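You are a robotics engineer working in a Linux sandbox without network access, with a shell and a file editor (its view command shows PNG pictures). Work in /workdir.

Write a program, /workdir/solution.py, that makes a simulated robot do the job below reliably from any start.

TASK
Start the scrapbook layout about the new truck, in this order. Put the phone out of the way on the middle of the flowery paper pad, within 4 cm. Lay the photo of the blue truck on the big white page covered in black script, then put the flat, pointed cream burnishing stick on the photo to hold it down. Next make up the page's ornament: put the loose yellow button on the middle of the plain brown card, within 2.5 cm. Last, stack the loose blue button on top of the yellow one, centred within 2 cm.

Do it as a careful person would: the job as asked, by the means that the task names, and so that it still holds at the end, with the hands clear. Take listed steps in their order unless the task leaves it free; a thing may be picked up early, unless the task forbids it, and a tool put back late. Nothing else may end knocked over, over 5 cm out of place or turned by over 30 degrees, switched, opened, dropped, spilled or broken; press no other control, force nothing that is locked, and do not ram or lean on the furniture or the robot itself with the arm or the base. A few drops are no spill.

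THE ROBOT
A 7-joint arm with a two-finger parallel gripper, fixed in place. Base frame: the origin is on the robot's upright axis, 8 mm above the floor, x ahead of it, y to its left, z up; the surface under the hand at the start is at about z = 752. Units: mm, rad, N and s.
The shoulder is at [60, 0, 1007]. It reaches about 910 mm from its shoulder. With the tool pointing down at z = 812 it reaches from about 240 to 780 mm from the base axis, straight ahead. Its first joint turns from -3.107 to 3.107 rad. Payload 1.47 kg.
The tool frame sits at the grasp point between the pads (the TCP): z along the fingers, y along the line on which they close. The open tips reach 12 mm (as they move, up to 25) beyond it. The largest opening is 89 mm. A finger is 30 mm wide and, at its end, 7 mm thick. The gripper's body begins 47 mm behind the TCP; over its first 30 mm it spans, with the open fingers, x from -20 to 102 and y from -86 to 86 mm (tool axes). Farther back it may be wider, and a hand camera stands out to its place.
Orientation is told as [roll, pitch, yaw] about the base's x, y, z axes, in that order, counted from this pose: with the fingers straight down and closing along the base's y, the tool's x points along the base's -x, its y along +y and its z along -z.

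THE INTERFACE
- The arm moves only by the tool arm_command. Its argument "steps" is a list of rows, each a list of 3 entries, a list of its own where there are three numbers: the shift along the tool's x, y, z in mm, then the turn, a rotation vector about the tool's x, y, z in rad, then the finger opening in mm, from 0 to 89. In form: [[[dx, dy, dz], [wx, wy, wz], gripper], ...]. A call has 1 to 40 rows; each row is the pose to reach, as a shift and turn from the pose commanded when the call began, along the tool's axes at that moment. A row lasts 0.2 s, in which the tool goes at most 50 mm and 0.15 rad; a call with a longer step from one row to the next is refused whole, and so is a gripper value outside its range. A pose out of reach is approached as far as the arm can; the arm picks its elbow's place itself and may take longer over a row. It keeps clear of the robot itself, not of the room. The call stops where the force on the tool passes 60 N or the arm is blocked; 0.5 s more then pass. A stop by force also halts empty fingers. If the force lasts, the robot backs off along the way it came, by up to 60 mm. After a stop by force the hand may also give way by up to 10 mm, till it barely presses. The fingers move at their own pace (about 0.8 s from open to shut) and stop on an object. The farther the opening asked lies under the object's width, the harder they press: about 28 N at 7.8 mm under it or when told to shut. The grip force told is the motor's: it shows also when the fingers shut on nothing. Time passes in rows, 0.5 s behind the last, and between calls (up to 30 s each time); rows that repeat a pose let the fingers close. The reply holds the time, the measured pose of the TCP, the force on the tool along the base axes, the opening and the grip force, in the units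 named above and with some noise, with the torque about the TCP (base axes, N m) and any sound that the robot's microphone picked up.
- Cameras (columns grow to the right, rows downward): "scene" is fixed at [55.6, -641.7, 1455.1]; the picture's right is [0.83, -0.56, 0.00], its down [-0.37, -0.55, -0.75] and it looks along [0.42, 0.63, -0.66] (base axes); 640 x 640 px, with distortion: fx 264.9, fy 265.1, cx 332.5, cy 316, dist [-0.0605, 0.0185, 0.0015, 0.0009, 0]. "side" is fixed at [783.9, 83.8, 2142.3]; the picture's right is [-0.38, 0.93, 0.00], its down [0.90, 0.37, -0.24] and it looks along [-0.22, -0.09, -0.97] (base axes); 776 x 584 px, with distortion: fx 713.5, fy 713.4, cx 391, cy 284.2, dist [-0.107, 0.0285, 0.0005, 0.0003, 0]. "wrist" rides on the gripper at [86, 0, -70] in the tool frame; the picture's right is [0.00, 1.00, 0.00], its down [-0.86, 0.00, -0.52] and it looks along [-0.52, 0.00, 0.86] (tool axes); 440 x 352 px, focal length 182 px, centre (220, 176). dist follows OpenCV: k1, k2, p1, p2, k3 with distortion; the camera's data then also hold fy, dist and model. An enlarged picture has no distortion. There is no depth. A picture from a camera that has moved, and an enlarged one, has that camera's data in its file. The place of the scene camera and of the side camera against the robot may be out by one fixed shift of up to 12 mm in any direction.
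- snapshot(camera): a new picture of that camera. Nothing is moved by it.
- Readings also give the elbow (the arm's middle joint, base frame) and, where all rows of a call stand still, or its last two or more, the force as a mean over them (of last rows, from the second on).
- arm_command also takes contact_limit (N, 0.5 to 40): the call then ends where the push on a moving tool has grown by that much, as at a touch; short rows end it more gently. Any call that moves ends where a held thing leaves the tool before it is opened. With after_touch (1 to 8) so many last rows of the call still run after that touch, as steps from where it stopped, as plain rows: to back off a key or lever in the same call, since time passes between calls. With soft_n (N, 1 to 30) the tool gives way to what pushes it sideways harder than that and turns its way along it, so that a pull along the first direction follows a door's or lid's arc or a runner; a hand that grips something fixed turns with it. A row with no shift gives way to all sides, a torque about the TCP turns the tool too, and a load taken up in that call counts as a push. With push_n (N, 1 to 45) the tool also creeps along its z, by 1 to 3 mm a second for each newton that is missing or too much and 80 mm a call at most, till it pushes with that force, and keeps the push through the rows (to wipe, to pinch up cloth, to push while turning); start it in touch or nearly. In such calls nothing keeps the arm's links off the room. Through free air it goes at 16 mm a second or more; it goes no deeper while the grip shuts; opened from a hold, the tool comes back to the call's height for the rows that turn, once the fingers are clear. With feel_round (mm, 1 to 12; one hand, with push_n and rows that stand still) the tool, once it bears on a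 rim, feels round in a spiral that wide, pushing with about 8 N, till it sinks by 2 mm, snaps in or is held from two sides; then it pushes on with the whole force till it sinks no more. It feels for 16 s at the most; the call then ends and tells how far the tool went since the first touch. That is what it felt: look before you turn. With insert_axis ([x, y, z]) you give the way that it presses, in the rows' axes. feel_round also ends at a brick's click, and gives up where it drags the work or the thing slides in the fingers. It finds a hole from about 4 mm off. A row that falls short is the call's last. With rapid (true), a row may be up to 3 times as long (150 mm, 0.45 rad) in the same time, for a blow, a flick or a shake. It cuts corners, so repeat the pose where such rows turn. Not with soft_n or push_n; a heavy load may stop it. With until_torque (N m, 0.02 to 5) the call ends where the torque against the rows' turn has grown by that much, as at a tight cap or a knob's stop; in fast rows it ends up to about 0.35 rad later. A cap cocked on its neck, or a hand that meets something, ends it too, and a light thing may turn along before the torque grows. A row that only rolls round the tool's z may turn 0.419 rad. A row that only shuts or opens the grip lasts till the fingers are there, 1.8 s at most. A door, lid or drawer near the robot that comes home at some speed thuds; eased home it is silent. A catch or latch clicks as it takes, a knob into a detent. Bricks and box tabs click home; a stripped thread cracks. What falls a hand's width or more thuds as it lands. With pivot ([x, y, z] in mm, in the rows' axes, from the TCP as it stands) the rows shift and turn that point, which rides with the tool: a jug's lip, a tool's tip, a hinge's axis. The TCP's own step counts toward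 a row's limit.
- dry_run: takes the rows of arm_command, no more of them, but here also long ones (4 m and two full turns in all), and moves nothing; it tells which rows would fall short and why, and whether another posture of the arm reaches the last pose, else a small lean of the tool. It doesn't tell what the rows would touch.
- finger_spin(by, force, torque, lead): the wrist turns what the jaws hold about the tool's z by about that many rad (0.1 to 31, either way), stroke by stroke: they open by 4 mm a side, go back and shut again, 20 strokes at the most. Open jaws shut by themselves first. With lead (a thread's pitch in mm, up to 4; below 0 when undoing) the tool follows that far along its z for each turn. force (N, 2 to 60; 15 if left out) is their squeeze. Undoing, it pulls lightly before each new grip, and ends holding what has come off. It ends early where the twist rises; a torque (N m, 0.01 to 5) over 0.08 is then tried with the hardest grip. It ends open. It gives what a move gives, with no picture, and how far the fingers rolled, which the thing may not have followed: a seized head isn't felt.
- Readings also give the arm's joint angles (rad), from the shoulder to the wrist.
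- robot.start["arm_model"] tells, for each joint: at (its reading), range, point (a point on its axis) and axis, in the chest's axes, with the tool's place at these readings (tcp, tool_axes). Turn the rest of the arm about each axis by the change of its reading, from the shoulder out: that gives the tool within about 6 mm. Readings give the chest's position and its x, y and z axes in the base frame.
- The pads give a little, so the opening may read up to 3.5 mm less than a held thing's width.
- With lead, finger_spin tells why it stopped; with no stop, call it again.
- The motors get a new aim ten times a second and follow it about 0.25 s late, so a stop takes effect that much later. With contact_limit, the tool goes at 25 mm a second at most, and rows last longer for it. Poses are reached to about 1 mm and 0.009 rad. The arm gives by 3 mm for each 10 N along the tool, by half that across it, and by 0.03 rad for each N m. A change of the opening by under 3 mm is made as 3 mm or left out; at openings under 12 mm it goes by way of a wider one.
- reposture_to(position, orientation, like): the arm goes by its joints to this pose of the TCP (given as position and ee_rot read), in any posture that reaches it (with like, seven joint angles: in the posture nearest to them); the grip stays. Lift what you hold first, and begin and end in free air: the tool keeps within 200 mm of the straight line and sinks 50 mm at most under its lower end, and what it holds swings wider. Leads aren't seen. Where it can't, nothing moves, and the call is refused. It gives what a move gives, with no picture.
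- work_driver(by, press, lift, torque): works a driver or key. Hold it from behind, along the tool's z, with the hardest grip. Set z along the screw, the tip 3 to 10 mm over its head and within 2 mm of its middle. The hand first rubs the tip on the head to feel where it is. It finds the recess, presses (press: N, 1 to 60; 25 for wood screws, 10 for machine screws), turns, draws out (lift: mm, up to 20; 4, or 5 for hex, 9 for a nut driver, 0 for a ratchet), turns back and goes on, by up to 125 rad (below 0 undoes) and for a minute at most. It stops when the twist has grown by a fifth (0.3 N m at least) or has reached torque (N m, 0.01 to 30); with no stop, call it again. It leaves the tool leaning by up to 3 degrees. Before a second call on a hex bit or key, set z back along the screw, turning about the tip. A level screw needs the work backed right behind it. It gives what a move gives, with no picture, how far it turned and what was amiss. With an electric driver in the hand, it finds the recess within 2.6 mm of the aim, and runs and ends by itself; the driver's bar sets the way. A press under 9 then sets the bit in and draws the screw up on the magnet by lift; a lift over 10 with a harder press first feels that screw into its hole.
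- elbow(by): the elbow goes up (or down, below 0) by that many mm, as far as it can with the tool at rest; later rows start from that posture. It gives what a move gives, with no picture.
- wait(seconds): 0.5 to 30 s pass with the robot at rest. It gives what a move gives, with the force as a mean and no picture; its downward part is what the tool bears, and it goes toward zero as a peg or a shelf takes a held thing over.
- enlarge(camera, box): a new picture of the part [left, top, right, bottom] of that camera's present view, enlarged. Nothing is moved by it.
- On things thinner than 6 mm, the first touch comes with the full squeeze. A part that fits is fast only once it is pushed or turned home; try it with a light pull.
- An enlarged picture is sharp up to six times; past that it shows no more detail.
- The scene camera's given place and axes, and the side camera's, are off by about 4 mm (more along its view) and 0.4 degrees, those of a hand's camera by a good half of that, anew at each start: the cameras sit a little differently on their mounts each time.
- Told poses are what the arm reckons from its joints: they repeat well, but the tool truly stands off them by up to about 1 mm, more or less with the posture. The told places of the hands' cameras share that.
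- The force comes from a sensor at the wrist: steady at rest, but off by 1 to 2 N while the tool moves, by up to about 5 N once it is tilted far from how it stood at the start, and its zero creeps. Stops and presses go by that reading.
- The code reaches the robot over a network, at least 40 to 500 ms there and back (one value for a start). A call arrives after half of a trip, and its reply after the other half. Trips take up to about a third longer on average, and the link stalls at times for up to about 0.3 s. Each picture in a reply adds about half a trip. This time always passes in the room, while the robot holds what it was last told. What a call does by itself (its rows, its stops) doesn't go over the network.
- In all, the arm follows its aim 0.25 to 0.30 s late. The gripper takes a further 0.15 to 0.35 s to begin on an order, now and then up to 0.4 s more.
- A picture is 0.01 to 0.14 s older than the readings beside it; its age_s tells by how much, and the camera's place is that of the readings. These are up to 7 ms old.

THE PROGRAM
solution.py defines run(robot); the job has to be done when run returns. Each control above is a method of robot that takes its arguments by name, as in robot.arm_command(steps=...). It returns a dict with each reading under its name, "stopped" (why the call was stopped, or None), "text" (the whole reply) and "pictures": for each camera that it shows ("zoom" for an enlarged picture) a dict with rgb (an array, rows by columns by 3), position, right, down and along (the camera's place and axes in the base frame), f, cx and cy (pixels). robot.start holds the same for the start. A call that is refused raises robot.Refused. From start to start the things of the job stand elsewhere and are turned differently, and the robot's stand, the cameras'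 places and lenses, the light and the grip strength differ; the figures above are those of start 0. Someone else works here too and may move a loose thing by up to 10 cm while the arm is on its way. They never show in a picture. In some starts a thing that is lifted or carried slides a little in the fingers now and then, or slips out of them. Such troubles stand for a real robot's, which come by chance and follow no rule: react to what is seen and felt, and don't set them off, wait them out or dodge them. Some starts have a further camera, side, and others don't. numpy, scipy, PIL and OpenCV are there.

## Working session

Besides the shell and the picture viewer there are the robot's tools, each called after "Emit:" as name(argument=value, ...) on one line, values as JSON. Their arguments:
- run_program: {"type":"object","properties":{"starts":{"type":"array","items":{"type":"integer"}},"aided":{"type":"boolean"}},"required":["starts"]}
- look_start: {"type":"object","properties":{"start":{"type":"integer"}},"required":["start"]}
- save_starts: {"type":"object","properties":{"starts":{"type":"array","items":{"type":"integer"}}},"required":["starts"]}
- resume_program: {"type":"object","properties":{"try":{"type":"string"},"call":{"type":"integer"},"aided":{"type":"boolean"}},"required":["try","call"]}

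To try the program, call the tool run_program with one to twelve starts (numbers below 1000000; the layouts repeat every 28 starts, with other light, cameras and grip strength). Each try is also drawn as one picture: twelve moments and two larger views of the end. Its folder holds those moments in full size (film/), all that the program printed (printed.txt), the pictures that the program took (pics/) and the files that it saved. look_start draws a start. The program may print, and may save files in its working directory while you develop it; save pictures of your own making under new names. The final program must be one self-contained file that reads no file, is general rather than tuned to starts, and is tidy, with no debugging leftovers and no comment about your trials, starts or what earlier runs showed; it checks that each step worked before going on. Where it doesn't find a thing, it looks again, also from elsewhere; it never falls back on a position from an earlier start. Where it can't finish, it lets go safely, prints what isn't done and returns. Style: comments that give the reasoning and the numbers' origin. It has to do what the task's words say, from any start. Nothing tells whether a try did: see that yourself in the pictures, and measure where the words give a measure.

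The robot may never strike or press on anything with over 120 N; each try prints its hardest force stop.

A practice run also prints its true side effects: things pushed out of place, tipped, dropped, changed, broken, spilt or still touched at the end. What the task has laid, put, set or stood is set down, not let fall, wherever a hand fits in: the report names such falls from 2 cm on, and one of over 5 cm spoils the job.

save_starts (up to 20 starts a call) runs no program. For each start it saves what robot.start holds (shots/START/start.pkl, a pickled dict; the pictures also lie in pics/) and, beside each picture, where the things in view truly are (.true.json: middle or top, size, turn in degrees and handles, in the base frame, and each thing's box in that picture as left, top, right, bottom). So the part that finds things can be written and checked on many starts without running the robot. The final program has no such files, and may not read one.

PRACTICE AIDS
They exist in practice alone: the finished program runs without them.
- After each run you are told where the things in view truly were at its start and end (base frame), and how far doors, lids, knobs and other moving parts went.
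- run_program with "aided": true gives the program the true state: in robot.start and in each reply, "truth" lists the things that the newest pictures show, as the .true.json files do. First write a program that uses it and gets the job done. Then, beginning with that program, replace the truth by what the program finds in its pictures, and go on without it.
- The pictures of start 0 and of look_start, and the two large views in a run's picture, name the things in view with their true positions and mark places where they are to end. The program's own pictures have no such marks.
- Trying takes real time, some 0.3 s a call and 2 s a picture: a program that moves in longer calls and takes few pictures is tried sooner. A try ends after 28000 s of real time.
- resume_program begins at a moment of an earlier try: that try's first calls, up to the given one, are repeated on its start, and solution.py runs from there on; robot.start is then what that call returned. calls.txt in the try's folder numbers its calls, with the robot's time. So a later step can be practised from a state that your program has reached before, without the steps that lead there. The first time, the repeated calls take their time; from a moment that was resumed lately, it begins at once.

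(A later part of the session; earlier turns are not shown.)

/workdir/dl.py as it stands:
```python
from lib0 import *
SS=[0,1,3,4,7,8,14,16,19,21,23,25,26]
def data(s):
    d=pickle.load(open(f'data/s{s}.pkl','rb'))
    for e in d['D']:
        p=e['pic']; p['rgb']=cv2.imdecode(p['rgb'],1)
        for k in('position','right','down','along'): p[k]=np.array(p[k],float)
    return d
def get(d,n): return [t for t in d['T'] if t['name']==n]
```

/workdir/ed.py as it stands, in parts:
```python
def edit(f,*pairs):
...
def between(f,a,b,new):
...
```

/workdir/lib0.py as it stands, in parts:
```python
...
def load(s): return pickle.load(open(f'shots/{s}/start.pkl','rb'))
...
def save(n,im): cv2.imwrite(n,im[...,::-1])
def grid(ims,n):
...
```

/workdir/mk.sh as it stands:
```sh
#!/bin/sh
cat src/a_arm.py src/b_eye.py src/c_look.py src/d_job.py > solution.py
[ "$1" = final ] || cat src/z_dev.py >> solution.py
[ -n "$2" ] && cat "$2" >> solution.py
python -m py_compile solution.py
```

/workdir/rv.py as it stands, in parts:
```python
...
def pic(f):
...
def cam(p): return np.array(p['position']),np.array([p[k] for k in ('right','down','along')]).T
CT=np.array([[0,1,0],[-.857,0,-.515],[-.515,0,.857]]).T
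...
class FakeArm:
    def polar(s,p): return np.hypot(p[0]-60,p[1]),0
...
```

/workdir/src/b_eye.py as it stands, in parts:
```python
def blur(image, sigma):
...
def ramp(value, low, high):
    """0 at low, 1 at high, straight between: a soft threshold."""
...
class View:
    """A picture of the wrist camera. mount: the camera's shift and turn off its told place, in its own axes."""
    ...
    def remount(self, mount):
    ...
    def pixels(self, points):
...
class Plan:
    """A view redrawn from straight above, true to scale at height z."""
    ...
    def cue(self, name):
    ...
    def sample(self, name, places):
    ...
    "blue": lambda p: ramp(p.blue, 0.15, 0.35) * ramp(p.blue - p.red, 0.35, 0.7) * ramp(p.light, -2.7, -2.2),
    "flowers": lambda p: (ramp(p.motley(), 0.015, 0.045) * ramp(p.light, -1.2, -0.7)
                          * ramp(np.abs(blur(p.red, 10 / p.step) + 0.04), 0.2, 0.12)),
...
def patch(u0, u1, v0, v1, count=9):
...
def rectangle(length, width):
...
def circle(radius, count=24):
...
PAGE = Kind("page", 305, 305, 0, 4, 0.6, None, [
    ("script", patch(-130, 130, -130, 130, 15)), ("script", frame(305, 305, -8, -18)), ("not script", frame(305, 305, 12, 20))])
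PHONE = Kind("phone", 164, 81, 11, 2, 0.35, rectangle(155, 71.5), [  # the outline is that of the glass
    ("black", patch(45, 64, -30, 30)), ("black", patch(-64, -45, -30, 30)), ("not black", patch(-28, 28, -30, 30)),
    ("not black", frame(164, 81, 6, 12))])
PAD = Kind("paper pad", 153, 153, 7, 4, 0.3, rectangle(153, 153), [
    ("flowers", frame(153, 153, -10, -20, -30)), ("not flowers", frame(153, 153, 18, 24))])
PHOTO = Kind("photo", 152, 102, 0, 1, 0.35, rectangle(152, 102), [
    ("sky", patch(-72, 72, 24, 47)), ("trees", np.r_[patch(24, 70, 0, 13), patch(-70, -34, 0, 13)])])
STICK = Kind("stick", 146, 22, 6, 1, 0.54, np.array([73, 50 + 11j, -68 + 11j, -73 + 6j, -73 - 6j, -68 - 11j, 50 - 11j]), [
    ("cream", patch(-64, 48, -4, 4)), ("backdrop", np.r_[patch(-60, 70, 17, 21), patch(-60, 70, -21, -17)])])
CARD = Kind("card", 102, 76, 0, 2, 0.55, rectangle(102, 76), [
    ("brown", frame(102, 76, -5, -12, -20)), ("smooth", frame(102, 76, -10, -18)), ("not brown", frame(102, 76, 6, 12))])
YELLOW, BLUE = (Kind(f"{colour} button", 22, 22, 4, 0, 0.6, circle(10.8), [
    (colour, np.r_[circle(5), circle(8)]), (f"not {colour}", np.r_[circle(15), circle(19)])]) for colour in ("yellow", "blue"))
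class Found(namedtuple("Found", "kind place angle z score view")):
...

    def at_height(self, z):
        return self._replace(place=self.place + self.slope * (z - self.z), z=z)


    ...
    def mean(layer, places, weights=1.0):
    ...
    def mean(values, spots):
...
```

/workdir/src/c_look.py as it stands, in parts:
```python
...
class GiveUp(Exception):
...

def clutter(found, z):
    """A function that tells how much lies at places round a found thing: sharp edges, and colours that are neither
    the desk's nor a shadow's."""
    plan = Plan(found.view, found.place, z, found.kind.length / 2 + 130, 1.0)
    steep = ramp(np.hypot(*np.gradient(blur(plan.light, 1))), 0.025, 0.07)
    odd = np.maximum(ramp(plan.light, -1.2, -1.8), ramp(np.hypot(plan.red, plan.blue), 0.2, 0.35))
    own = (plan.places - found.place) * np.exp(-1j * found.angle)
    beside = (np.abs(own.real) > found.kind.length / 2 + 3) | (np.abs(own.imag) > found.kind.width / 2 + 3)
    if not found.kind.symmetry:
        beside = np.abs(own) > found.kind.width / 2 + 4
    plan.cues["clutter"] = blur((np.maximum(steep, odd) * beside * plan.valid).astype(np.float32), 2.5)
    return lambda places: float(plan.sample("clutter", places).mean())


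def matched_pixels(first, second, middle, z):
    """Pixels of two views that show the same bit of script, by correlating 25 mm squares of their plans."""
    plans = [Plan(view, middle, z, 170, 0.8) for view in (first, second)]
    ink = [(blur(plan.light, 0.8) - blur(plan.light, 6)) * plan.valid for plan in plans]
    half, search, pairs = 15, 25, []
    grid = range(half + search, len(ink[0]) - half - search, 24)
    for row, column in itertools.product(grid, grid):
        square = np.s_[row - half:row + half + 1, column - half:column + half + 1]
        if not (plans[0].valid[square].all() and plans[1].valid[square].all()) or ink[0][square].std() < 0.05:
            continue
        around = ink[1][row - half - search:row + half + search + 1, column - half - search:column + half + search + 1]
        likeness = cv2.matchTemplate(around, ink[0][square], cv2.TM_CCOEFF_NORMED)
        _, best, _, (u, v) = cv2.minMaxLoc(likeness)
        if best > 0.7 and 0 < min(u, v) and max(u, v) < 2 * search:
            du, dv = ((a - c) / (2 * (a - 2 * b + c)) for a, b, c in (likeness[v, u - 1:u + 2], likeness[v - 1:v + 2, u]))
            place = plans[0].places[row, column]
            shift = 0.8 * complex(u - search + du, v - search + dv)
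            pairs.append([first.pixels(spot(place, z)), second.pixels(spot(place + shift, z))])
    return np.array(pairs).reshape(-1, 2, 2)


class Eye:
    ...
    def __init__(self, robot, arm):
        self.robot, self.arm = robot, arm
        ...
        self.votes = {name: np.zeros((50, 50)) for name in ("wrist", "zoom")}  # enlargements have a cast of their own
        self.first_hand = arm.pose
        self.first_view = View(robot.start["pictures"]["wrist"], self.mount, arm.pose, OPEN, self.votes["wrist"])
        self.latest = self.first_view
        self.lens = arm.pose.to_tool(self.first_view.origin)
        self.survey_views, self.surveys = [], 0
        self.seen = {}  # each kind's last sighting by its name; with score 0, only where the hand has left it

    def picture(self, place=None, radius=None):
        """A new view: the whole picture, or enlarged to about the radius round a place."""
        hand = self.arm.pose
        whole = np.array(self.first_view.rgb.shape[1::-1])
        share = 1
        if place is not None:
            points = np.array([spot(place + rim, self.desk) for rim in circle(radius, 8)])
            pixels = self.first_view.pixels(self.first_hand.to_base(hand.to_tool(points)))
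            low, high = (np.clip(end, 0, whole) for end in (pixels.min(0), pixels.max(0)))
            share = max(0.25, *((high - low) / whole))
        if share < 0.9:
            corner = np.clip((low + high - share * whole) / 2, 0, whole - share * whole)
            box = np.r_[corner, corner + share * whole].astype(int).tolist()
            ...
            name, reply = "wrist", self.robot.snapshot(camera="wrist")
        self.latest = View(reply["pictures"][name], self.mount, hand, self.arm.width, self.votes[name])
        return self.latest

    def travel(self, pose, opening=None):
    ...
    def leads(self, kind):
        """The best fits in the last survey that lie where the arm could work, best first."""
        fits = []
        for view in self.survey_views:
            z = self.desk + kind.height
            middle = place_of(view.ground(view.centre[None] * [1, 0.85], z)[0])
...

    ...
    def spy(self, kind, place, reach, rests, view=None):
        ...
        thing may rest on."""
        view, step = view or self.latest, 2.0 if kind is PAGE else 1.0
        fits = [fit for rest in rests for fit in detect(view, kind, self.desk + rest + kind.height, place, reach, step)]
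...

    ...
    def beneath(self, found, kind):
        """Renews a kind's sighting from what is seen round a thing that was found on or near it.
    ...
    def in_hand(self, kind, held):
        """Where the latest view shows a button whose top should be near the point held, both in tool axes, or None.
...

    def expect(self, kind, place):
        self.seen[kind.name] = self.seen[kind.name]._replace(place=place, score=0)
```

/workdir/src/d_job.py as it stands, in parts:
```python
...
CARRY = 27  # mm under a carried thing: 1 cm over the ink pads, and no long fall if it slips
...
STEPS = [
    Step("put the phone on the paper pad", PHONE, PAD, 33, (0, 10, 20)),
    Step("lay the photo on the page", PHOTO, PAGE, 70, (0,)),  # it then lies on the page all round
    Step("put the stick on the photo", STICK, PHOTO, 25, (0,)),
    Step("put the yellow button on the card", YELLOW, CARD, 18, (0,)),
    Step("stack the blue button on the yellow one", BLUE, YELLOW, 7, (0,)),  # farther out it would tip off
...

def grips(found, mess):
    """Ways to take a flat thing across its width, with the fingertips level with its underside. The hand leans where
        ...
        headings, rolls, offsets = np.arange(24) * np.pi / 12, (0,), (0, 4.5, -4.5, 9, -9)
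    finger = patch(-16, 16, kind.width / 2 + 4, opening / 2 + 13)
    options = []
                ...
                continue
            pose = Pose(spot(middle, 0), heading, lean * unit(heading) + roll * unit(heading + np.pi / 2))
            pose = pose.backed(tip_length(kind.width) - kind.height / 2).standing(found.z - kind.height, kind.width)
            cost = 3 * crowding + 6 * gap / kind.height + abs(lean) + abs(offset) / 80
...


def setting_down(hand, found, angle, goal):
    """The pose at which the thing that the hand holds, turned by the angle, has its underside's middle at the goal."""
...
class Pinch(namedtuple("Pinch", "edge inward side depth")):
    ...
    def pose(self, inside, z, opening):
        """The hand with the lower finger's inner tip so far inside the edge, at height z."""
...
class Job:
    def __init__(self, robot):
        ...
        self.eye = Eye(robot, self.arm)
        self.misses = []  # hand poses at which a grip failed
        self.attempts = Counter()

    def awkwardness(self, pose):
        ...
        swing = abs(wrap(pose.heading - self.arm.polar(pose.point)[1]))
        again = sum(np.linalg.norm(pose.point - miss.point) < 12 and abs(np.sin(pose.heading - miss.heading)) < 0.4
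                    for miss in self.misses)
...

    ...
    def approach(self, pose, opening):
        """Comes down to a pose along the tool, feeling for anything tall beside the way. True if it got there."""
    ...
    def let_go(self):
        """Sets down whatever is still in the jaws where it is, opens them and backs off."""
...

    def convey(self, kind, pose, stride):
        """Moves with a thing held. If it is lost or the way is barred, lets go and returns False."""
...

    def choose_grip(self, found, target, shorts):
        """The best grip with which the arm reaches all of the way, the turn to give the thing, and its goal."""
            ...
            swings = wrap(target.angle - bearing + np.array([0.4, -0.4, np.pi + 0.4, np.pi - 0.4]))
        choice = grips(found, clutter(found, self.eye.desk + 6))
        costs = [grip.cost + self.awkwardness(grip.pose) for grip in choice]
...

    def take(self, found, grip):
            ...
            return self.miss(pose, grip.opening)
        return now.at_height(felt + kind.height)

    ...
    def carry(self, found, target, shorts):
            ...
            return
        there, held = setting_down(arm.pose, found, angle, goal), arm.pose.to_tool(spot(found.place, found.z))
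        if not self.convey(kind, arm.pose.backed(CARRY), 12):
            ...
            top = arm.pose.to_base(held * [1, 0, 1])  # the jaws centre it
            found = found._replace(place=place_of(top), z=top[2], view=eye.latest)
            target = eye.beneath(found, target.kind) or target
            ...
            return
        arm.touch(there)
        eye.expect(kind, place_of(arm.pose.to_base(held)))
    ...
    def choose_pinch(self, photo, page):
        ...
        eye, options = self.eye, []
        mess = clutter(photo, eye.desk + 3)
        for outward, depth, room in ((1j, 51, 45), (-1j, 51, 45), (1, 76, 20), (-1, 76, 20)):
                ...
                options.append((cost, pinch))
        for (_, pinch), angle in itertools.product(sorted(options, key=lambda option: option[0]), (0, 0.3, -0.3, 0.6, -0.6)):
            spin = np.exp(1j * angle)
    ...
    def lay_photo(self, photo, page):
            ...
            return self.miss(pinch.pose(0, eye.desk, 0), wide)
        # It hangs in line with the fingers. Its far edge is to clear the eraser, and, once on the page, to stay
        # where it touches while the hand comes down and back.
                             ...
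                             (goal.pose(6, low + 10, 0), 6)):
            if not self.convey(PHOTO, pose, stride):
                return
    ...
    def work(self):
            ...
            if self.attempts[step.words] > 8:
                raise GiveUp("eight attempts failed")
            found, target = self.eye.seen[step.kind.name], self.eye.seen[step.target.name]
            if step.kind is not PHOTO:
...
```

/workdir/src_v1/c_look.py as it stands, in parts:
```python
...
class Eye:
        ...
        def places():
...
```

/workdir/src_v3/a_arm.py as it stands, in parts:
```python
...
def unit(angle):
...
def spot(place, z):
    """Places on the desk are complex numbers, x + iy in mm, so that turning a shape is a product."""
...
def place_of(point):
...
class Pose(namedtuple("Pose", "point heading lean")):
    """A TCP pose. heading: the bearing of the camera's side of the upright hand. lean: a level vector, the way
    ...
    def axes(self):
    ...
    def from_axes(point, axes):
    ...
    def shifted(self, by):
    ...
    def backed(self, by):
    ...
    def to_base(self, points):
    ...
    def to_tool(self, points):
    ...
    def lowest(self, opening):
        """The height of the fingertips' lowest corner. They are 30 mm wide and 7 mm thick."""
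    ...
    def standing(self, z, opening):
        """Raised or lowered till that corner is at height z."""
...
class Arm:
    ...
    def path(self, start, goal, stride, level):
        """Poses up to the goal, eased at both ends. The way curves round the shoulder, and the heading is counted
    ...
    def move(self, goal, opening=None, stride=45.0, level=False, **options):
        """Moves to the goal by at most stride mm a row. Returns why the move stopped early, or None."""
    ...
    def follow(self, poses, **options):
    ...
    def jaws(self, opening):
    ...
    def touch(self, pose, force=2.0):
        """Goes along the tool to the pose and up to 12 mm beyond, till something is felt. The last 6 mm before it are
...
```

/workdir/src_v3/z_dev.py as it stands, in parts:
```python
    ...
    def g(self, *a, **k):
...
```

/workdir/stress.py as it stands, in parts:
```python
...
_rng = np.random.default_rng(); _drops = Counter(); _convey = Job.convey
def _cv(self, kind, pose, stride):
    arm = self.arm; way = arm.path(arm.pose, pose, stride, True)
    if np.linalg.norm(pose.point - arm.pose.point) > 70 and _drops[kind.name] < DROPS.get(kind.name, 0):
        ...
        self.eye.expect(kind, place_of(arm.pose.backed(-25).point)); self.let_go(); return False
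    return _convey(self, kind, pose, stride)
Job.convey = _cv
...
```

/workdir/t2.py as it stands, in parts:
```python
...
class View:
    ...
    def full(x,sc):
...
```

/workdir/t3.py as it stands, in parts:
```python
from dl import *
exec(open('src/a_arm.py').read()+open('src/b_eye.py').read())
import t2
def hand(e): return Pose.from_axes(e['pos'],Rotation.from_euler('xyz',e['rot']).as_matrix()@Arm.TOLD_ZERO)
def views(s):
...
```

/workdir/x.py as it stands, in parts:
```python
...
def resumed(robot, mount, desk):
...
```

```bash
cd /workdir && python lg.py
```

```text
start32 sv 1 carr 14 lay 1 NOT DONE #268 cpu 77 | pad:61,45 phone:83,69h,77!,72,41h,76!,66,40h,81 page:99,90 photo:89,90h,81,82 stick:90,68h,88!,88,59h,68!,68,36h,47 card:96 yello:97,96h,98!,97,97h,98,98,97h,97,97h,97,97h,97,97,97h,97,97h,96,89h,96
     #193 miss P(564,117,789.3 h0.26 l0.00,0.00) 38 -> None 
     #193 take <yellow button 564.5,117.3 a0 z768.2 s0.97> G(P(565,117,789.3 h0.26 l0.00,0.00) c0.51) -> None 
     #207 miss P(568,103,789.3 h0.26 l0.00,0.00) 38 -> None 
     #207 take <yellow button 567.5,103.5 a0 z768.2 s0.98> G(P(567,104,789.3 h0.26 l0.00,0.00) c0.47) -> None 
     #217 miss P(568,104,789.3 h6.02 l0.00,0.00) 38 -> None 
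     #217 take <yellow button 567.5,104.8 a0 z768.2 s0.97> G(P(567,105,789.3 h6.02 l0.00,0.00) c0.68) -> None 
     #229 miss P(561,98,789.3 h0.79 l0.00,0.00) 38 -> None 
     #229 take <yellow button 567.3,105.2 a0 z768.2 s0.97> G(P(561,99,789.3 h0.79 l0.00,0.00) c0.93) -> None 
start42 sv 5 carr 14 lay 1 DONE #390 cpu 140 | pad:51,34,35 phone:83,78h,75!,75,55h,78!,75,49h,81,81 page:99,92,93 photo:91,91h,81,81,61,81 stick:44,30,46!,35,34,16,84,74h,76!,81,68h,72!,73,48h,68,68 card:97,89,97,97 yello:14,19,96,95h,96!,97,96h,97!,97,96h,95!,96,96h,62g,90g,96,96,0,0 blue:97,96h,6,90!,55,91h,89,93,93h,95!,95,94h,30g,85g,97,97
     #339 miss P(634,243,778.0 h0.79 l0.00,0.00) 38 -> None 
     #339 take <blue button 640.9,249.7 a0 z756.8 s0.55> G(P(634,243,778.0 h0.79 l0.00,0.00) c0.98) -> None 
start43 sv 1 carr 8 lay 0 NOT DONE #130 cpu 8 | pad:66 phone:79,81h,76!,75,61h,73!,64,45h,77,53h,78,55h,78,52h,78,54h,78,54h,78
     #75 miss P(717,26,787.4 h6.24 l0.05,-0.00) 89.0 -> None 
     #75 take <phone 717.2,32.8 a180 z775.6 s0.64> G(P(717,33,780.5 h6.28 l0.05,-0.00) c1.58) -> None 
     #85 miss P(714,27,780.5 h6.23 l0.05,-0.00) 89.0 -> None 
     #85 take <phone 714.4,28.4 a177 z775.6 s0.77> G(P(714,28,780.5 h6.23 l0.05,-0.00) c1.86) -> None 
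     #95 miss P(714,27,780.5 h6.24 l0.05,-0.00) 89.0 -> None 
     #95 take <phone 716.9,28.4 a177 z775.6 s0.78> G(P(716,28,780.5 h6.24 l0.05,-0.00) c1.82) -> None 
     #105 miss P(716,27,780.5 h6.24 l0.05,-0.00) 89.0 -> None 
     #105 take <phone 717.4,28.1 a178 z775.6 s0.78> G(P(717,28,780.5 h6.24 l0.05,-0.00) c1.86) -> None 
start51 sv 1 carr 8 lay 0 NOT DONE #125 cpu 8 | pad:66 phone:81,80h,74!,67,45h,75,47h,72,46h,74,47h,73,46h,74,46h,73,46h,75
     #56 miss P(665,-39,770.3 h0.49 l0.00,0.00) 89.0 -> None 
     #56 take <phone 663.8,-36.6 a29 z766.1 s0.67> G(P(664,-37,770.3 h0.51 l0.00,0.00) c0.56) -> None 
     #66 miss P(668,-39,775.5 h0.49 l0.00,0.00) 89.0 -> None 
     #66 take <phone 666.1,-35.5 a30 z766.1 s0.75> G(P(666,-35,770.3 h0.52 l0.00,0.00) c0.56) -> None 
     #77 miss P(669,-40,776.9 h0.47 l0.00,0.00) 89.0 -> None 
     #77 take <phone 667.5,-36.5 a28 z766.1 s0.72> G(P(667,-37,770.3 h0.49 l0.00,0.00) c0.58) -> None 
     #88 miss P(669,-41,776.5 h0.45 l0.00,0.00) 89.0 -> None 
     #88 take <phone 666.6,-37.7 a27 z766.1 s0.74> G(P(667,-38,770.3 h0.47 l0.00,0.00) c0.58) -> None 
```

```bash
cd /workdir && python - <<'E'
import json,glob
T={}
for f in glob.glob('shots/15/pics/*.true.json'):
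    j=json.load(open(f)); j=j if isinstance(j,list) else j.get('things',j)
    for t in j: T[(t['name'],tuple(t['centre']))]=t
print(list(T.values())[0])
print('; '.join(f"{t['name']} {[int(x) for x in t['centre'][:2]]} {[int(x) for x in t.get('size',[])]}" for t in T.values() if 200<t['centre'][0]<900 and -450<t['centre'][1]<350 and 'key' not in t['name']))
E
```

```text
{'name': 'phone', 'centre': [522.0, -186.0, 770.0], 'size': [81.0, 164.0, 11.0], 'yaw': 73.0, 'tilt': 0, 'foot_top_z': [764.0, 775.0], 'box': [283, 325, 348, 371]}
phone [522, -186] [81, 164, 11]; paper pad [767, 143] [152, 154, 7]; truck photo [431, 6] []; script scrapbook page [438, -237] []; paper burnisher [303, 52] [146, 22, 6]; button [656, -49] [22, 21, 4]; kraft card [351, 224] []; button [791, -24] [22, 21, 4]; green sprig paper [517, 186] []; yellow check paper [524, 194] []; pink dotted paper [510, 179] []; blank gift tag [635, 314] []
```

```bash
cd /workdir && python - <<'E'
from rv import *
ims=[]
for d,k in (('runs/036_start43',(-1,-2)),('runs/036_start51',(-1,-2)),('runs/036_start32',(-1,-2))):
    F=sorted(glob.glob(d+'/pics/*.png'))
    for i in k: ims.append(pic(F[i])['rgb'])
save('v/a.png',grid(ims[::2]+ims[1::2],3))
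E
```

```text
(no output)
```

View /workdir/v/a.png

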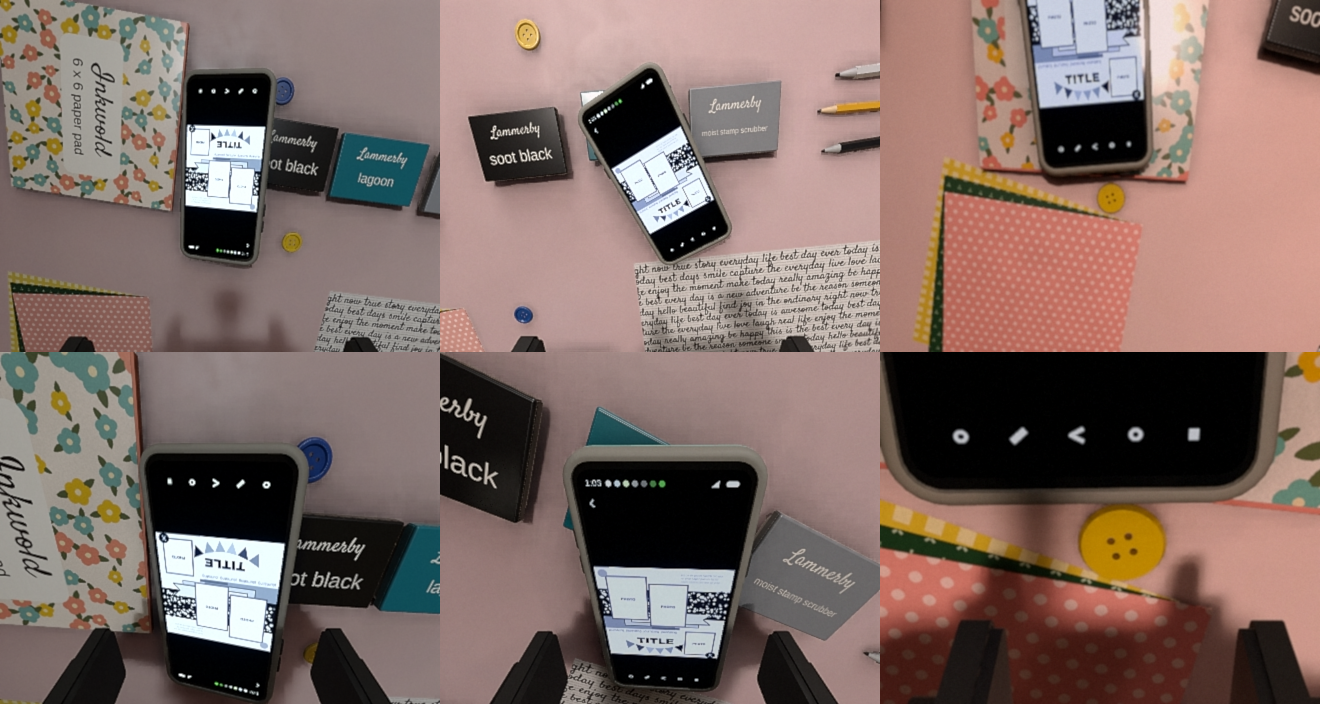

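```bash
cd /workdir && cat > x1.py <<'E'
def run(robot):
    job=resumed(robot,[1.,4.4,-4.1,4.8,-1.,-.3],759.1); arm,eye=job.arm,job.eye
    er=505-45j; arm.jaws(38)
    for p,h in ((er+42+22j,0),(er-42-22j,0),(er+22j+45,1.57),(er-22j-45,-1.57),(768+119j-76-11-30j,0),(768+119j-76-18-30j,.5),(768+119j-76-18-30j,-.5)):
        P=Pose(spot(p,0),h,np.zeros(3)).standing(759.5,38)
        job.approach(P.backed(55),38); F0,M0=np.array(arm.reply['contact_force']),np.array(arm.reply['moment'])
        arm.touch(P); F,M=np.array(arm.reply['contact_force'])-F0,np.array(arm.reply['moment'])-M0
        print(p,h,round(arm.pose.lowest(38)-759.5,1),F0,M0,F.round(1),M.round(3),(np.cross(F,M)/(F@F)*1e3).round())
        arm.move(P.backed(55))
E
cat exp_arm.py x1.py > x.py; ./mk.sh dev x.py
```

```text
(no output)
```

Emit:
resume_program(try="022_start10", call=95, aided=true)

```text
start 10: the program ran to its end; ended at 314 s after 45 calls; force stops 0; side effects: none; picture: runs/037_start10/film.png
truly, at the start (base frame, mm): phone middle [503.0, -249.0, 766.0], turned -75.0 degrees; paper pad middle [768.0, 119.0, 763.0], turned -92.0 degrees; truck photo middle [505.0, -45.0, 771.0], its own corners [[432.0, 10.0, 770.0], [426.0, -91.0, 770.0], [578.0, -101.0, 770.0], [584.0, 1.0, 770.0]], 100% lying open; script scrapbook page middle [525.0, -288.0, 760.0], its own corners [[378.0, -130.0, 760.0], [367.0, -435.0, 760.0], [672.0, -445.0, 760.0], [682.0, -141.0, 760.0]], 100% lying open; paper burnisher middle [569.0, 14.0, 763.0], turned -16.0 degrees; button middle [743.0, -256.0, 761.0], turned -38.0 degrees; kraft card middle [414.0, 169.0, 760.0], its own corners [[363.0, 206.0, 760.0], [363.0, 130.0, 760.0], [465.0, 131.0, 760.0], [464.0, 207.0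, 760.0]], 100% lying open; button middle [729.0, -3.0, 761.0], turned 107.0 degrees; stamp cleaning pad lid middle [802.0, -248.0, 771.0], turned -92.0 degrees; stamp cleaning pad middle [802.0, -248.0, 766.0], turned -92.0 degrees; teal ink pad lid middle [806.0, -153.0, 771.0], turned -92.0 degrees; teal ink pad middle [806.0, -153.0, 766.0], turned -92.0 degrees; journaling pen middle [768.0, -406.0, 764.0], turned -89.0 degrees; black ink pad lid middle [810.0, -58.0, 771.0], turned -92.0 degrees; black ink pad middle [810.0, -58.0, 766.0], turned -92.0 degrees; pink dotted paper middle [575.0, 131.0, 761.0], its own corners [[495.0, 202.0, 761.0], [504.0, 50.0, 761.0], [656.0, 60.0, 761.0], [647.0, 212.0, 761.0]], 100% lying open
truly, at the end (base frame, mm): phone middle [769.0, 120.0, 772.0], turned -80.0 degrees; paper pad middle [769.0, 119.0, 763.0], turned -92.0 degrees; truck photo middle [527.0, -294.0, 760.0], its own corners [[451.0, -243.0, 760.0], [451.0, -344.0, 760.0], [603.0, -345.0, 760.0], [604.0, -243.0, 760.0]], 100% lying open; script scrapbook page middle [525.0, -289.0, 760.0], its own corners [[378.0, -132.0, 760.0], [367.0, -436.0, 760.0], [672.0, -447.0, 760.0], [682.0, -142.0, 760.0]], 100% lying open; paper burnisher middle [522.0, -290.0, 764.0], turned -23.0 degrees; button middle [743.0, -256.0, 761.0], turned -38.0 degrees; kraft card middle [414.0, 169.0, 760.0], its own corners [[363.0, 206.0, 760.0], [363.0, 130.0, 760.0], [465.0, 131.0, 760.0], [464.0, 207.0, 760.0]], 100% lying open; button middle [729.0, -3.0, 761.0], turned 107.0 degrees; paper pad's cover middle [767.0, 120.0, 766.0], turned to -0.0 degrees (shut 0.0, open 180.0); yellow check paper middle [588.0, 147.0, 760.0], its own corners [[521.0, 231.0, 760.0], [504.0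, 79.0, 760.0], [655.0, 62.0, 760.0], [672.0, 214.0, 760.0]], 100% lying open; green sprig paper middle [582.0, 139.0, 760.0], its own corners [[507.0, 217.0, 760.0], [504.0, 64.0, 760.0], [656.0, 61.0, 760.0], [660.0, 213.0, 760.0]], 100% lying open; pink dotted paper middle [575.0, 131.0, 761.0], its own corners [[495.0, 202.0, 761.0], [504.0, 50.0, 761.0], [656.0, 60.0, 761.0], [647.0, 212.0, 761.0]], 100% lying open; phone side key middle [806.0, 85.0, 773.0], slid to -0.0 (shut 0.0, open 1.0); blank gift tag middle [693.0, 272.0, 760.0], its own corners [[723.0, 294.0, 760.0], [654.0, 297.0, 760.0], [652.0, 252.0, 760.0], [721.0, 249.0, 760.0]], 100% lying open; black ink pad lid middle [810.0, -58.0, 771.0], turned -92.0 degrees; punch lever middle [811.0, 263.0, 797.0], turned to -0.0 degrees (shut 0.0, open 12.0)
truly, parts that move: paper pad's cover turns from 0 (shut) to 180 (open) degrees: -0 at the start, -0 to -0 on the way, -0 at the end; embossing crank turns from 0 (shut) to 1440 (open) degrees: 0 at the start, 0 to 0 on the way, 0 at the end; punch lever turns from 0 (shut) to 12 (open) degrees: -0 at the start, -0 to -0 on the way, -0 at the end; phone side key slides from 0 (shut) to 1 (open) mm: -0 at the start, -0 to -0 on the way, -0 at the end
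(547-23j) 0 11.2 [ 0.4 -0.4  0.3] [0.08 0.06 0.02] [-0.5  0.1  0.5] [-0.04  0.   -0.02] [ -4. -59.   8.]
(463-67j) 0 11.2 [ 0.3 -0.2 -0.1] [0.05 0.06 0.  ] [-0.2  0.1  0.8] [-0.02  0.01  0.  ] [-12. -23.  -0.]
(550-23j) 1.57 11.4 [ 0.7 -0.4 -0.1] [0.07 0.1  0.01] [-0.9  0.1  0.8] [-0.02 -0.05 -0.01] [ 27. -17.  32.]
(460-67j) -1.57 10.7 [ 0.3 -0.6  0.1] [0.09 0.05 0.01] [0.3 0.2 0. ] [-0.04  0.01 -0.01] [-15.  23.  85.]
(681+89j) 0 15.0 [ 0.3 -0.3  0. ] [0.05 0.05 0.01] [-0.6 -0.1  2.7] [ 0.03 -0.06 -0.01] [21. 10.  5.]
(674+89j) 0.5 15.5 [ 0.3 -0.5  0.1] [0.08 0.07 0.  ] [-0.4  0.7  1.9] [-0.08 -0.09  0.01] [ 42. -35.  22.]
(674+89j) -0.5 15.2 [0.  0.  0.1] [0.01 0.02 0.  ] [-0.2 -1.1  1.9] [ 0.06 -0.05 -0.03] [26. 22. 16.]
```

```bash
cd /workdir && cp -r src src_v4 && cat > t26.py <<'E'
from rv import *
import dl
for s in dl.SS[:8]:
    d=dl.data(s); votes=np.zeros((50,50)); t=dl.get(d,'pink dotted paper')[0]['centre']; o=[]
    for e in d['D'][:6]:
        p=e['pic']; oo,A=cam(p); ax=A@CT.T; v=View(p,np.zeros(6),Pose.from_axes(oo-ax@[86,0,-70],ax),89,votes)
        P=Plan(v,place_of(t),t[2],40,2)
        if P.valid.all() and abs(place_of(oo)-place_of(t))<400: o.append('(%.2f %.2f %.2f)'%(P.light.mean(),P.red.mean(),P.blue.mean()))
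    print(s,*o)
E
python t26.py
```

```text
0 (0.04 0.20 0.02) (0.00 0.22 0.00)
1 (-0.04 0.21 -0.03) (0.19 0.19 -0.01)
3 (-0.37 0.13 -0.11) (-0.07 0.10 -0.08)
4 (-0.40 0.23 -0.13) (-0.21 0.22 -0.12) (-0.34 0.23 -0.13) (-0.32 0.24 -0.14)
7 (-0.13 0.17 -0.08)
8 (0.08 0.21 0.03) (-0.00 0.22 0.03)
14 (-0.15 0.20 0.01)
16 (-0.21 0.19 -0.08)
```

```bash
cd /workdir && python - <<'E'
from ed import *
edit('src/b_eye.py','''    "flowers": lambda''','''    "clutter": lambda p: np.max([ramp(np.hypot(*np.gradient(blur(p.light, 1))), 0.025, 0.07),  # no bare or shaded desk
                                 ramp(p.light, -1.2, -1.8), ramp(np.hypot(p.red, p.blue), 0.2, 0.35)], axis=0),
    "flowers": lambda''','''    def at_height(self, z):''','''    def covers(self, places, margin):
        own = (places - self.place) * np.exp(-1j * self.angle)
        if not self.kind.symmetry:
            return np.abs(own) < self.kind.width / 2 + margin
        return (np.abs(own.real) < self.kind.length / 2 + margin) & (np.abs(own.imag) < self.kind.width / 2 + margin)

    def at_height(self, z):''')
between('src/c_look.py','def clutter(','def matched_pixels','')
edit('src/c_look.py','''        self.survey_views, self.surveys = [], 0
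''','''        self.views, self.survey_views, self.surveys = [], [], 0
''','''        self.latest = self.first_view
''','','''        self.latest = View(reply["pictures"][name], self.mount, hand, self.arm.width, self.votes[name])
        return self.latest
''','''        self.views.append(View(reply["pictures"][name], self.mount, hand, self.arm.width, self.votes[name]))
        return self.views[-1]
''','view or self.latest','view or self.views[-1]','''        for view in self.survey_views:
            view.remount(self.mount)''','''        for view in self.views:
            view.remount(self.mount)''',
'''    def expect(self''','''    def clutter(self, found, middle, half, step):
        """A function that tells how much there is, other than the found thing, at a row of places. Each place is
        judged by the newest view that looked steeply down on it from high up."""
        plan = Plan(found.view, middle, self.desk + 5, half, step)
        mess = np.ones_like(plan.valid)
        for view in self.views:
            height = view.origin[2] - self.desk
            steep = np.abs(plan.places - place_of(view.origin)) < height
            if height > 250 and steep.any():
                seen = Plan(view, middle, self.desk + 5, half, step)
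                mess = np.where(steep * seen.valid, seen.cue("clutter"), mess)
        mess[found.covers(plan.places, 3.5)] = 0
        for sheet in self.seen.values():
            if sheet.kind is PAGE or sheet.kind is CARD:  # they lie flat; only their edges could catch a finger
                mess[sheet.covers(plan.places, -8)] = 0
        plan.cues["clutter"] = blur(mess, 2.5 / step)
        return lambda places: plan.sample("clutter", places).mean()

    def expect(self''')
edit('src/d_job.py','view=eye.latest','view=eye.views[-1]',
'grips(found, clutter(found, self.eye.desk + 6))','grips(found, self.eye.clutter(found, found.place, 90, 1.0), len(self.misses))',
'clutter(photo, eye.desk + 3)','eye.clutter(photo, photo.place, 130, 1.0)',
'def grips(found, mess):','def grips(found, mess, misses):',
'''    finger = patch(''','''    # A phone that was missed may be propped on an ink pad, 16 mm up at one side or the other.
    cant = (0, 0.18, -0.18)[misses % 3] if kind is PHONE else 0
    finger = patch(''',
'''            pose = Pose(spot(middle, 0), heading, lean * unit(heading) + roll * unit(heading + np.pi / 2))
''','''            pose = Pose(spot(middle, 0), heading, lean * unit(heading) + (roll + cant) * unit(heading + np.pi / 2))
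''','miss.point) < 12 and','miss.point) < 7 and',
'''        return now.at_height(felt + kind.height)''','''        self.misses.clear()
        return now.at_height(felt + kind.height)''',
'''        # It hangs in line''','''        self.misses.clear()
        # It hangs in line''',
'# hand poses at which a grip failed','# hand poses at which a grip has failed since the last one that held',
'''> 8:
                raise GiveUp("eight attempts failed")''','''> 12:
                raise GiveUp("twelve attempts failed")''')
between('src/d_job.py','    def convey','    def choose_grip','''    def choose_way(self, found, hand, goal):
        """Of some bowed and S-shaped ways to the goal, the one that takes a thing, gripped at the pose hand, over
        the least clutter. Should it slip, it then lands flat and free, and on nothing that it could disturb."""
        start = self.arm.pose
        chord, direct = place_of(goal.point - start.point), self.arm.path(start, goal, 20, True)
        mess = self.eye.clutter(found, found.place + chord / 2, abs(chord) / 2 + 200, 3.0)
        long, wide = found.kind.length / 2 + 20, found.kind.width / 2 + 20  # with room for the fingers
        shadow = found.place + patch(-long, long, -wide, wide, 20) * np.exp(1j * found.angle)
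        body = hand.to_tool(np.array([spot(place, found.z) for place in shadow]))
        phases, options = np.linspace(0, np.pi, len(direct) + 1)[1:], []
        for bow, twist in itertools.product(np.linspace(-0.3, 0.3, 13), np.linspace(-0.1, 0.1, 5)):
            asides = 1j * chord * (bow * np.sin(phases) + twist * np.sin(2 * phases))
            way = [pose.shifted(spot(aside, 0)) for pose, aside in zip(direct, asides)]
            strides = np.abs(np.diff([place_of(pose.point) for pose in [start] + way]))
            risks = np.sqrt([mess(pose.to_base(body) @ [1, 1j, 0]) for pose in way])  # a corner is enough to tilt it
            options.append((strides @ (risks + 0.1), way))
        return next((way for way in cheapest_first(options) if all(map(self.arm.reaches, way[::3]))), direct)

    def convey(self, kind, way):
        """Moves with a thing held. If it is lost or the way is barred, lets go and returns False."""
        if not self.arm.follow(way) and self.arm.holding:
            return True
        self.eye.expect(kind, place_of(self.arm.pose.backed(-75 if kind is PHOTO else -25).point))
        self.let_go()
        return False

''')
between('src/d_job.py','        there, held = setting_down','        arm.touch(there)','''        hand = arm.pose
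        there, held = setting_down(hand, found, angle, goal), hand.to_tool(spot(found.place, found.z))
        # A button hides little, so one picture from 35 mm short shows both how it is held and the target.
        near = there.backed(CARRY).shifted((0 if kind.symmetry else -35) * unit(there.heading))
        if not self.convey(kind, arm.path(hand, hand.backed(CARRY), 12, True)):
            return
        if not self.convey(kind, self.choose_way(found, hand, near)):
            return
        if not kind.symmetry:
            view = eye.picture(target.place, 130)
            seen = eye.in_hand(kind, held)
            held = held if seen is None else seen
            top = arm.pose.to_base(held * [1, 0, 1])  # the jaws centre it
            found = found._replace(place=place_of(top), z=top[2], view=view)
            target = eye.beneath(found, target.kind) or target
            there = setting_down(arm.pose, found, 0, spot(target.place, target.z))
            if not self.convey(kind, arm.path(arm.pose, there.backed(CARRY), 20, True)):
                return
''')
edit('src/d_job.py','self.convey(PHOTO, pose, stride)','self.convey(PHOTO, arm.path(arm.pose, pose, stride, True))',
'def grips(found','''def cheapest_first(options):
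    return [option for _, option in sorted(options, key=lambda pair: pair[0])]


def grips(found''','for (_, pinch), angle in itertools.product(sorted(options, key=lambda option: option[0]), ','for pinch, angle in itertools.product(cheapest_first(options), ')
edit('stress.py','''def _cv(self, kind, pose, stride):
    arm = self.arm; way = arm.path(arm.pose, pose, stride, True)''','''def _cv(self, kind, way):
    arm = self.arm; pose = way[-1]''','_convey(self, kind, pose, stride)','_convey(self, kind, way)')
E
cat > t27.py <<'E'
# offline route planning on saved survey pictures
from rv import *
import dl,pickle,time
ims=[]
class R: pass
for s in [int(a) for a in sys.argv[1:]]:
    d=dl.data(s); r=R(); r.start=pickle.load(open(f'shots/{s}/start.pkl','rb')); job=Job(r); eye=job.eye; arm=job.arm
    eye.desk=dl.get(d,'script scrapbook page')[0]['centre'][2]; votes=np.zeros((50,50))
    for e in d['D'][:6]:
        p=e['pic']; o,A=cam(p); ax=A@CT.T; eye.views.append(View(p,np.zeros(6),Pose.from_axes(o-ax@[86,0,-70],ax),89,votes))
    eye.survey_views=eye.views
    for k in (PAGE,PAD,PHONE,STICK,CARD,YELLOW,BLUE): eye.seen[k.name]=eye.leads(k)[0]
    eye.seen['photo']=eye.seen['page']._replace(kind=PHOTO,angle=arm.polar(spot(eye.seen['page'].place,0))[1]+.5)
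    mid=(eye.seen['page'].place+eye.seen['pad'].place+eye.seen['card'].place)/3; im=np.zeros((420,420,3),np.uint8); best=np.full((420,420),1e9)
    for v in eye.views:
        P=Plan(v,mid,eye.desk,420,2); px=v.pixels(np.dstack([P.places.real,P.places.imag,P.valid*0+eye.desk])).astype(np.float32)
        dist=np.abs(P.places-place_of(v.origin))+1e9*(1-P.valid); m=dist<best; best=np.minimum(best,dist); im[m]=cv2.remap(v.rgb,px,None,1)[m]
    for st,c in zip(STEPS,((255,0,0),0,(0,255,0),(255,255,0),(0,80,255))):
        if st.kind is PHOTO: continue
        f=eye.seen[st.kind.name]; t0=time.time(); g,a,goal=job.choose_grip(f,eye.seen[st.target.name],st.shorts); t1=time.time()
        h=g.pose.backed(27); arm.reply=dict(arm.reply,position=h.point,ee_rot=Rotation.from_matrix(h.axes@arm.TOLD_ZERO).as_euler('xyz'))
        end=setting_down(g.pose,f,a,goal).backed(27); way=job.choose_way(f,g.pose,end); print(f'{t1-t0:.1f}/{time.time()-t1:.1f}',end=' ')
        q=lambda z:(int(((z-P.corner)/2).real),int(((z-P.corner)/2).imag))
        for p in way: cv2.circle(im,q(place_of(p.point)),2,c,-1)
        if st.kind is PHONE:
            body=g.pose.to_tool(np.array([spot(x,f.z) for x in f.place+rectangle(164,81)*np.exp(1j*f.angle)]))
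            for p in way[3::5]: cv2.polylines(im,[np.array([q(x) for x in p.to_base(body)@[1,1j,0]])],True,c,1)
    ims.append(im[::-1])
save('v/a.png',grid(ims,3))
E
python -c "import dl;print(dl.SS)"; export OMP_NUM_THREADS=1; python t27.py 0 1 4 14 16 23
```

```text
[0, 1, 3, 4, 7, 8, 14, 16, 19, 21, 23, 25, 26]Traceback (most recent call last):
  File "/workdir/t27.py", line 14, in <module>
    mid=(eye.seen['page'].place+eye.seen['pad'].place+eye.seen['card'].place)/3; im=np.zeros((420,420,3),np.uint8); best=np.full((420,420),1e9)
                                ~~~~~~~~^^^^^^^
KeyError: 'pad'
```

View /workdir/v/a.png

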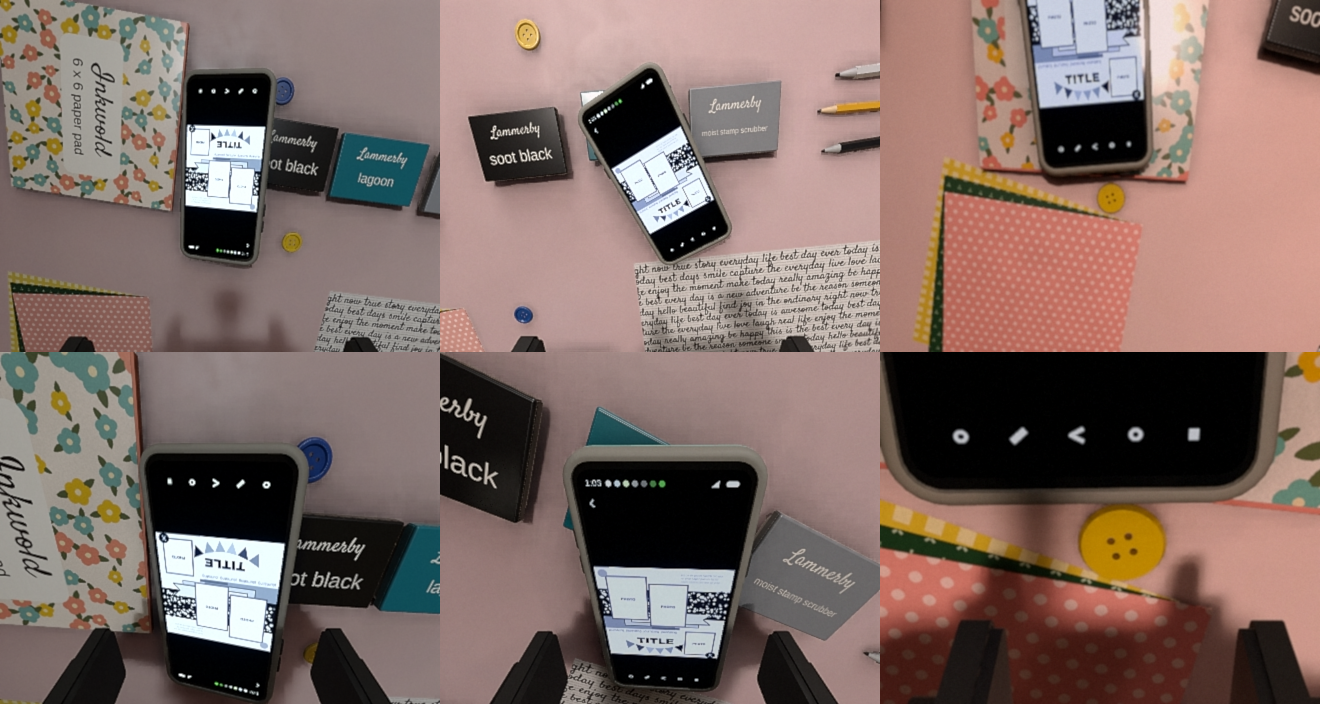

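```bash
cd /workdir && sed -i "s/seen\['pad'\]/seen['paper pad']/" t27.py; export OMP_NUM_THREADS=1; rm v/a.png; python t27.py 0 1 4 14 16 23
```

```text
0.1/0.2 0.2/0.1 0.1/0.2 0.1/0.1 0.2/0.3 0.2/0.1 0.1/0.1 0.1/0.0 0.0/0.2 0.2/0.1 2.3/0.3 3.8/0.1 0.3/0.2 0.1/0.1 0.1/0.2 0.1/0.1 2.6/0.2 0.1/0.2 1.2/0.2 5.0/0.1 0.0/0.3 0.2/0.1 1.7/0.3 9.3/0.1 
```

View /workdir/v/a.png

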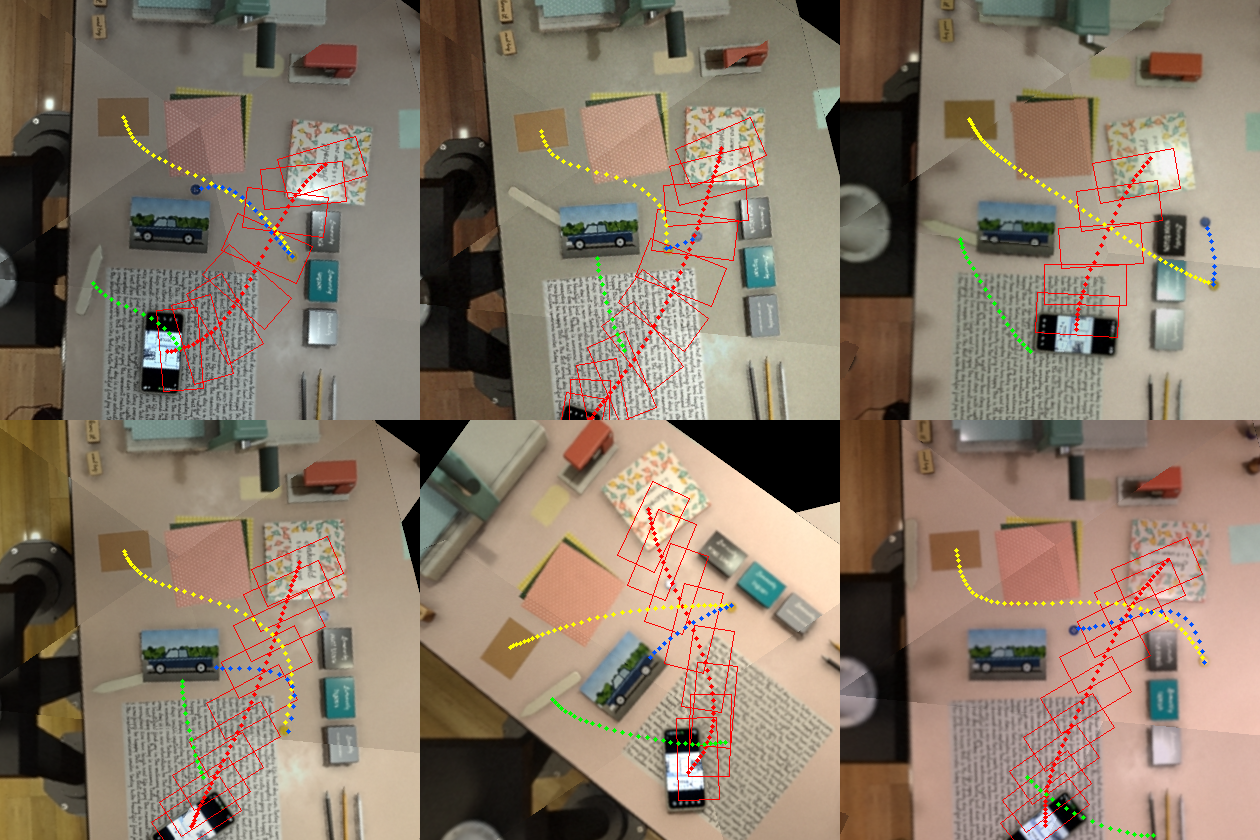

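```bash
cd /workdir && ./mk.sh dev stress.py
```

```text
(no output)
```

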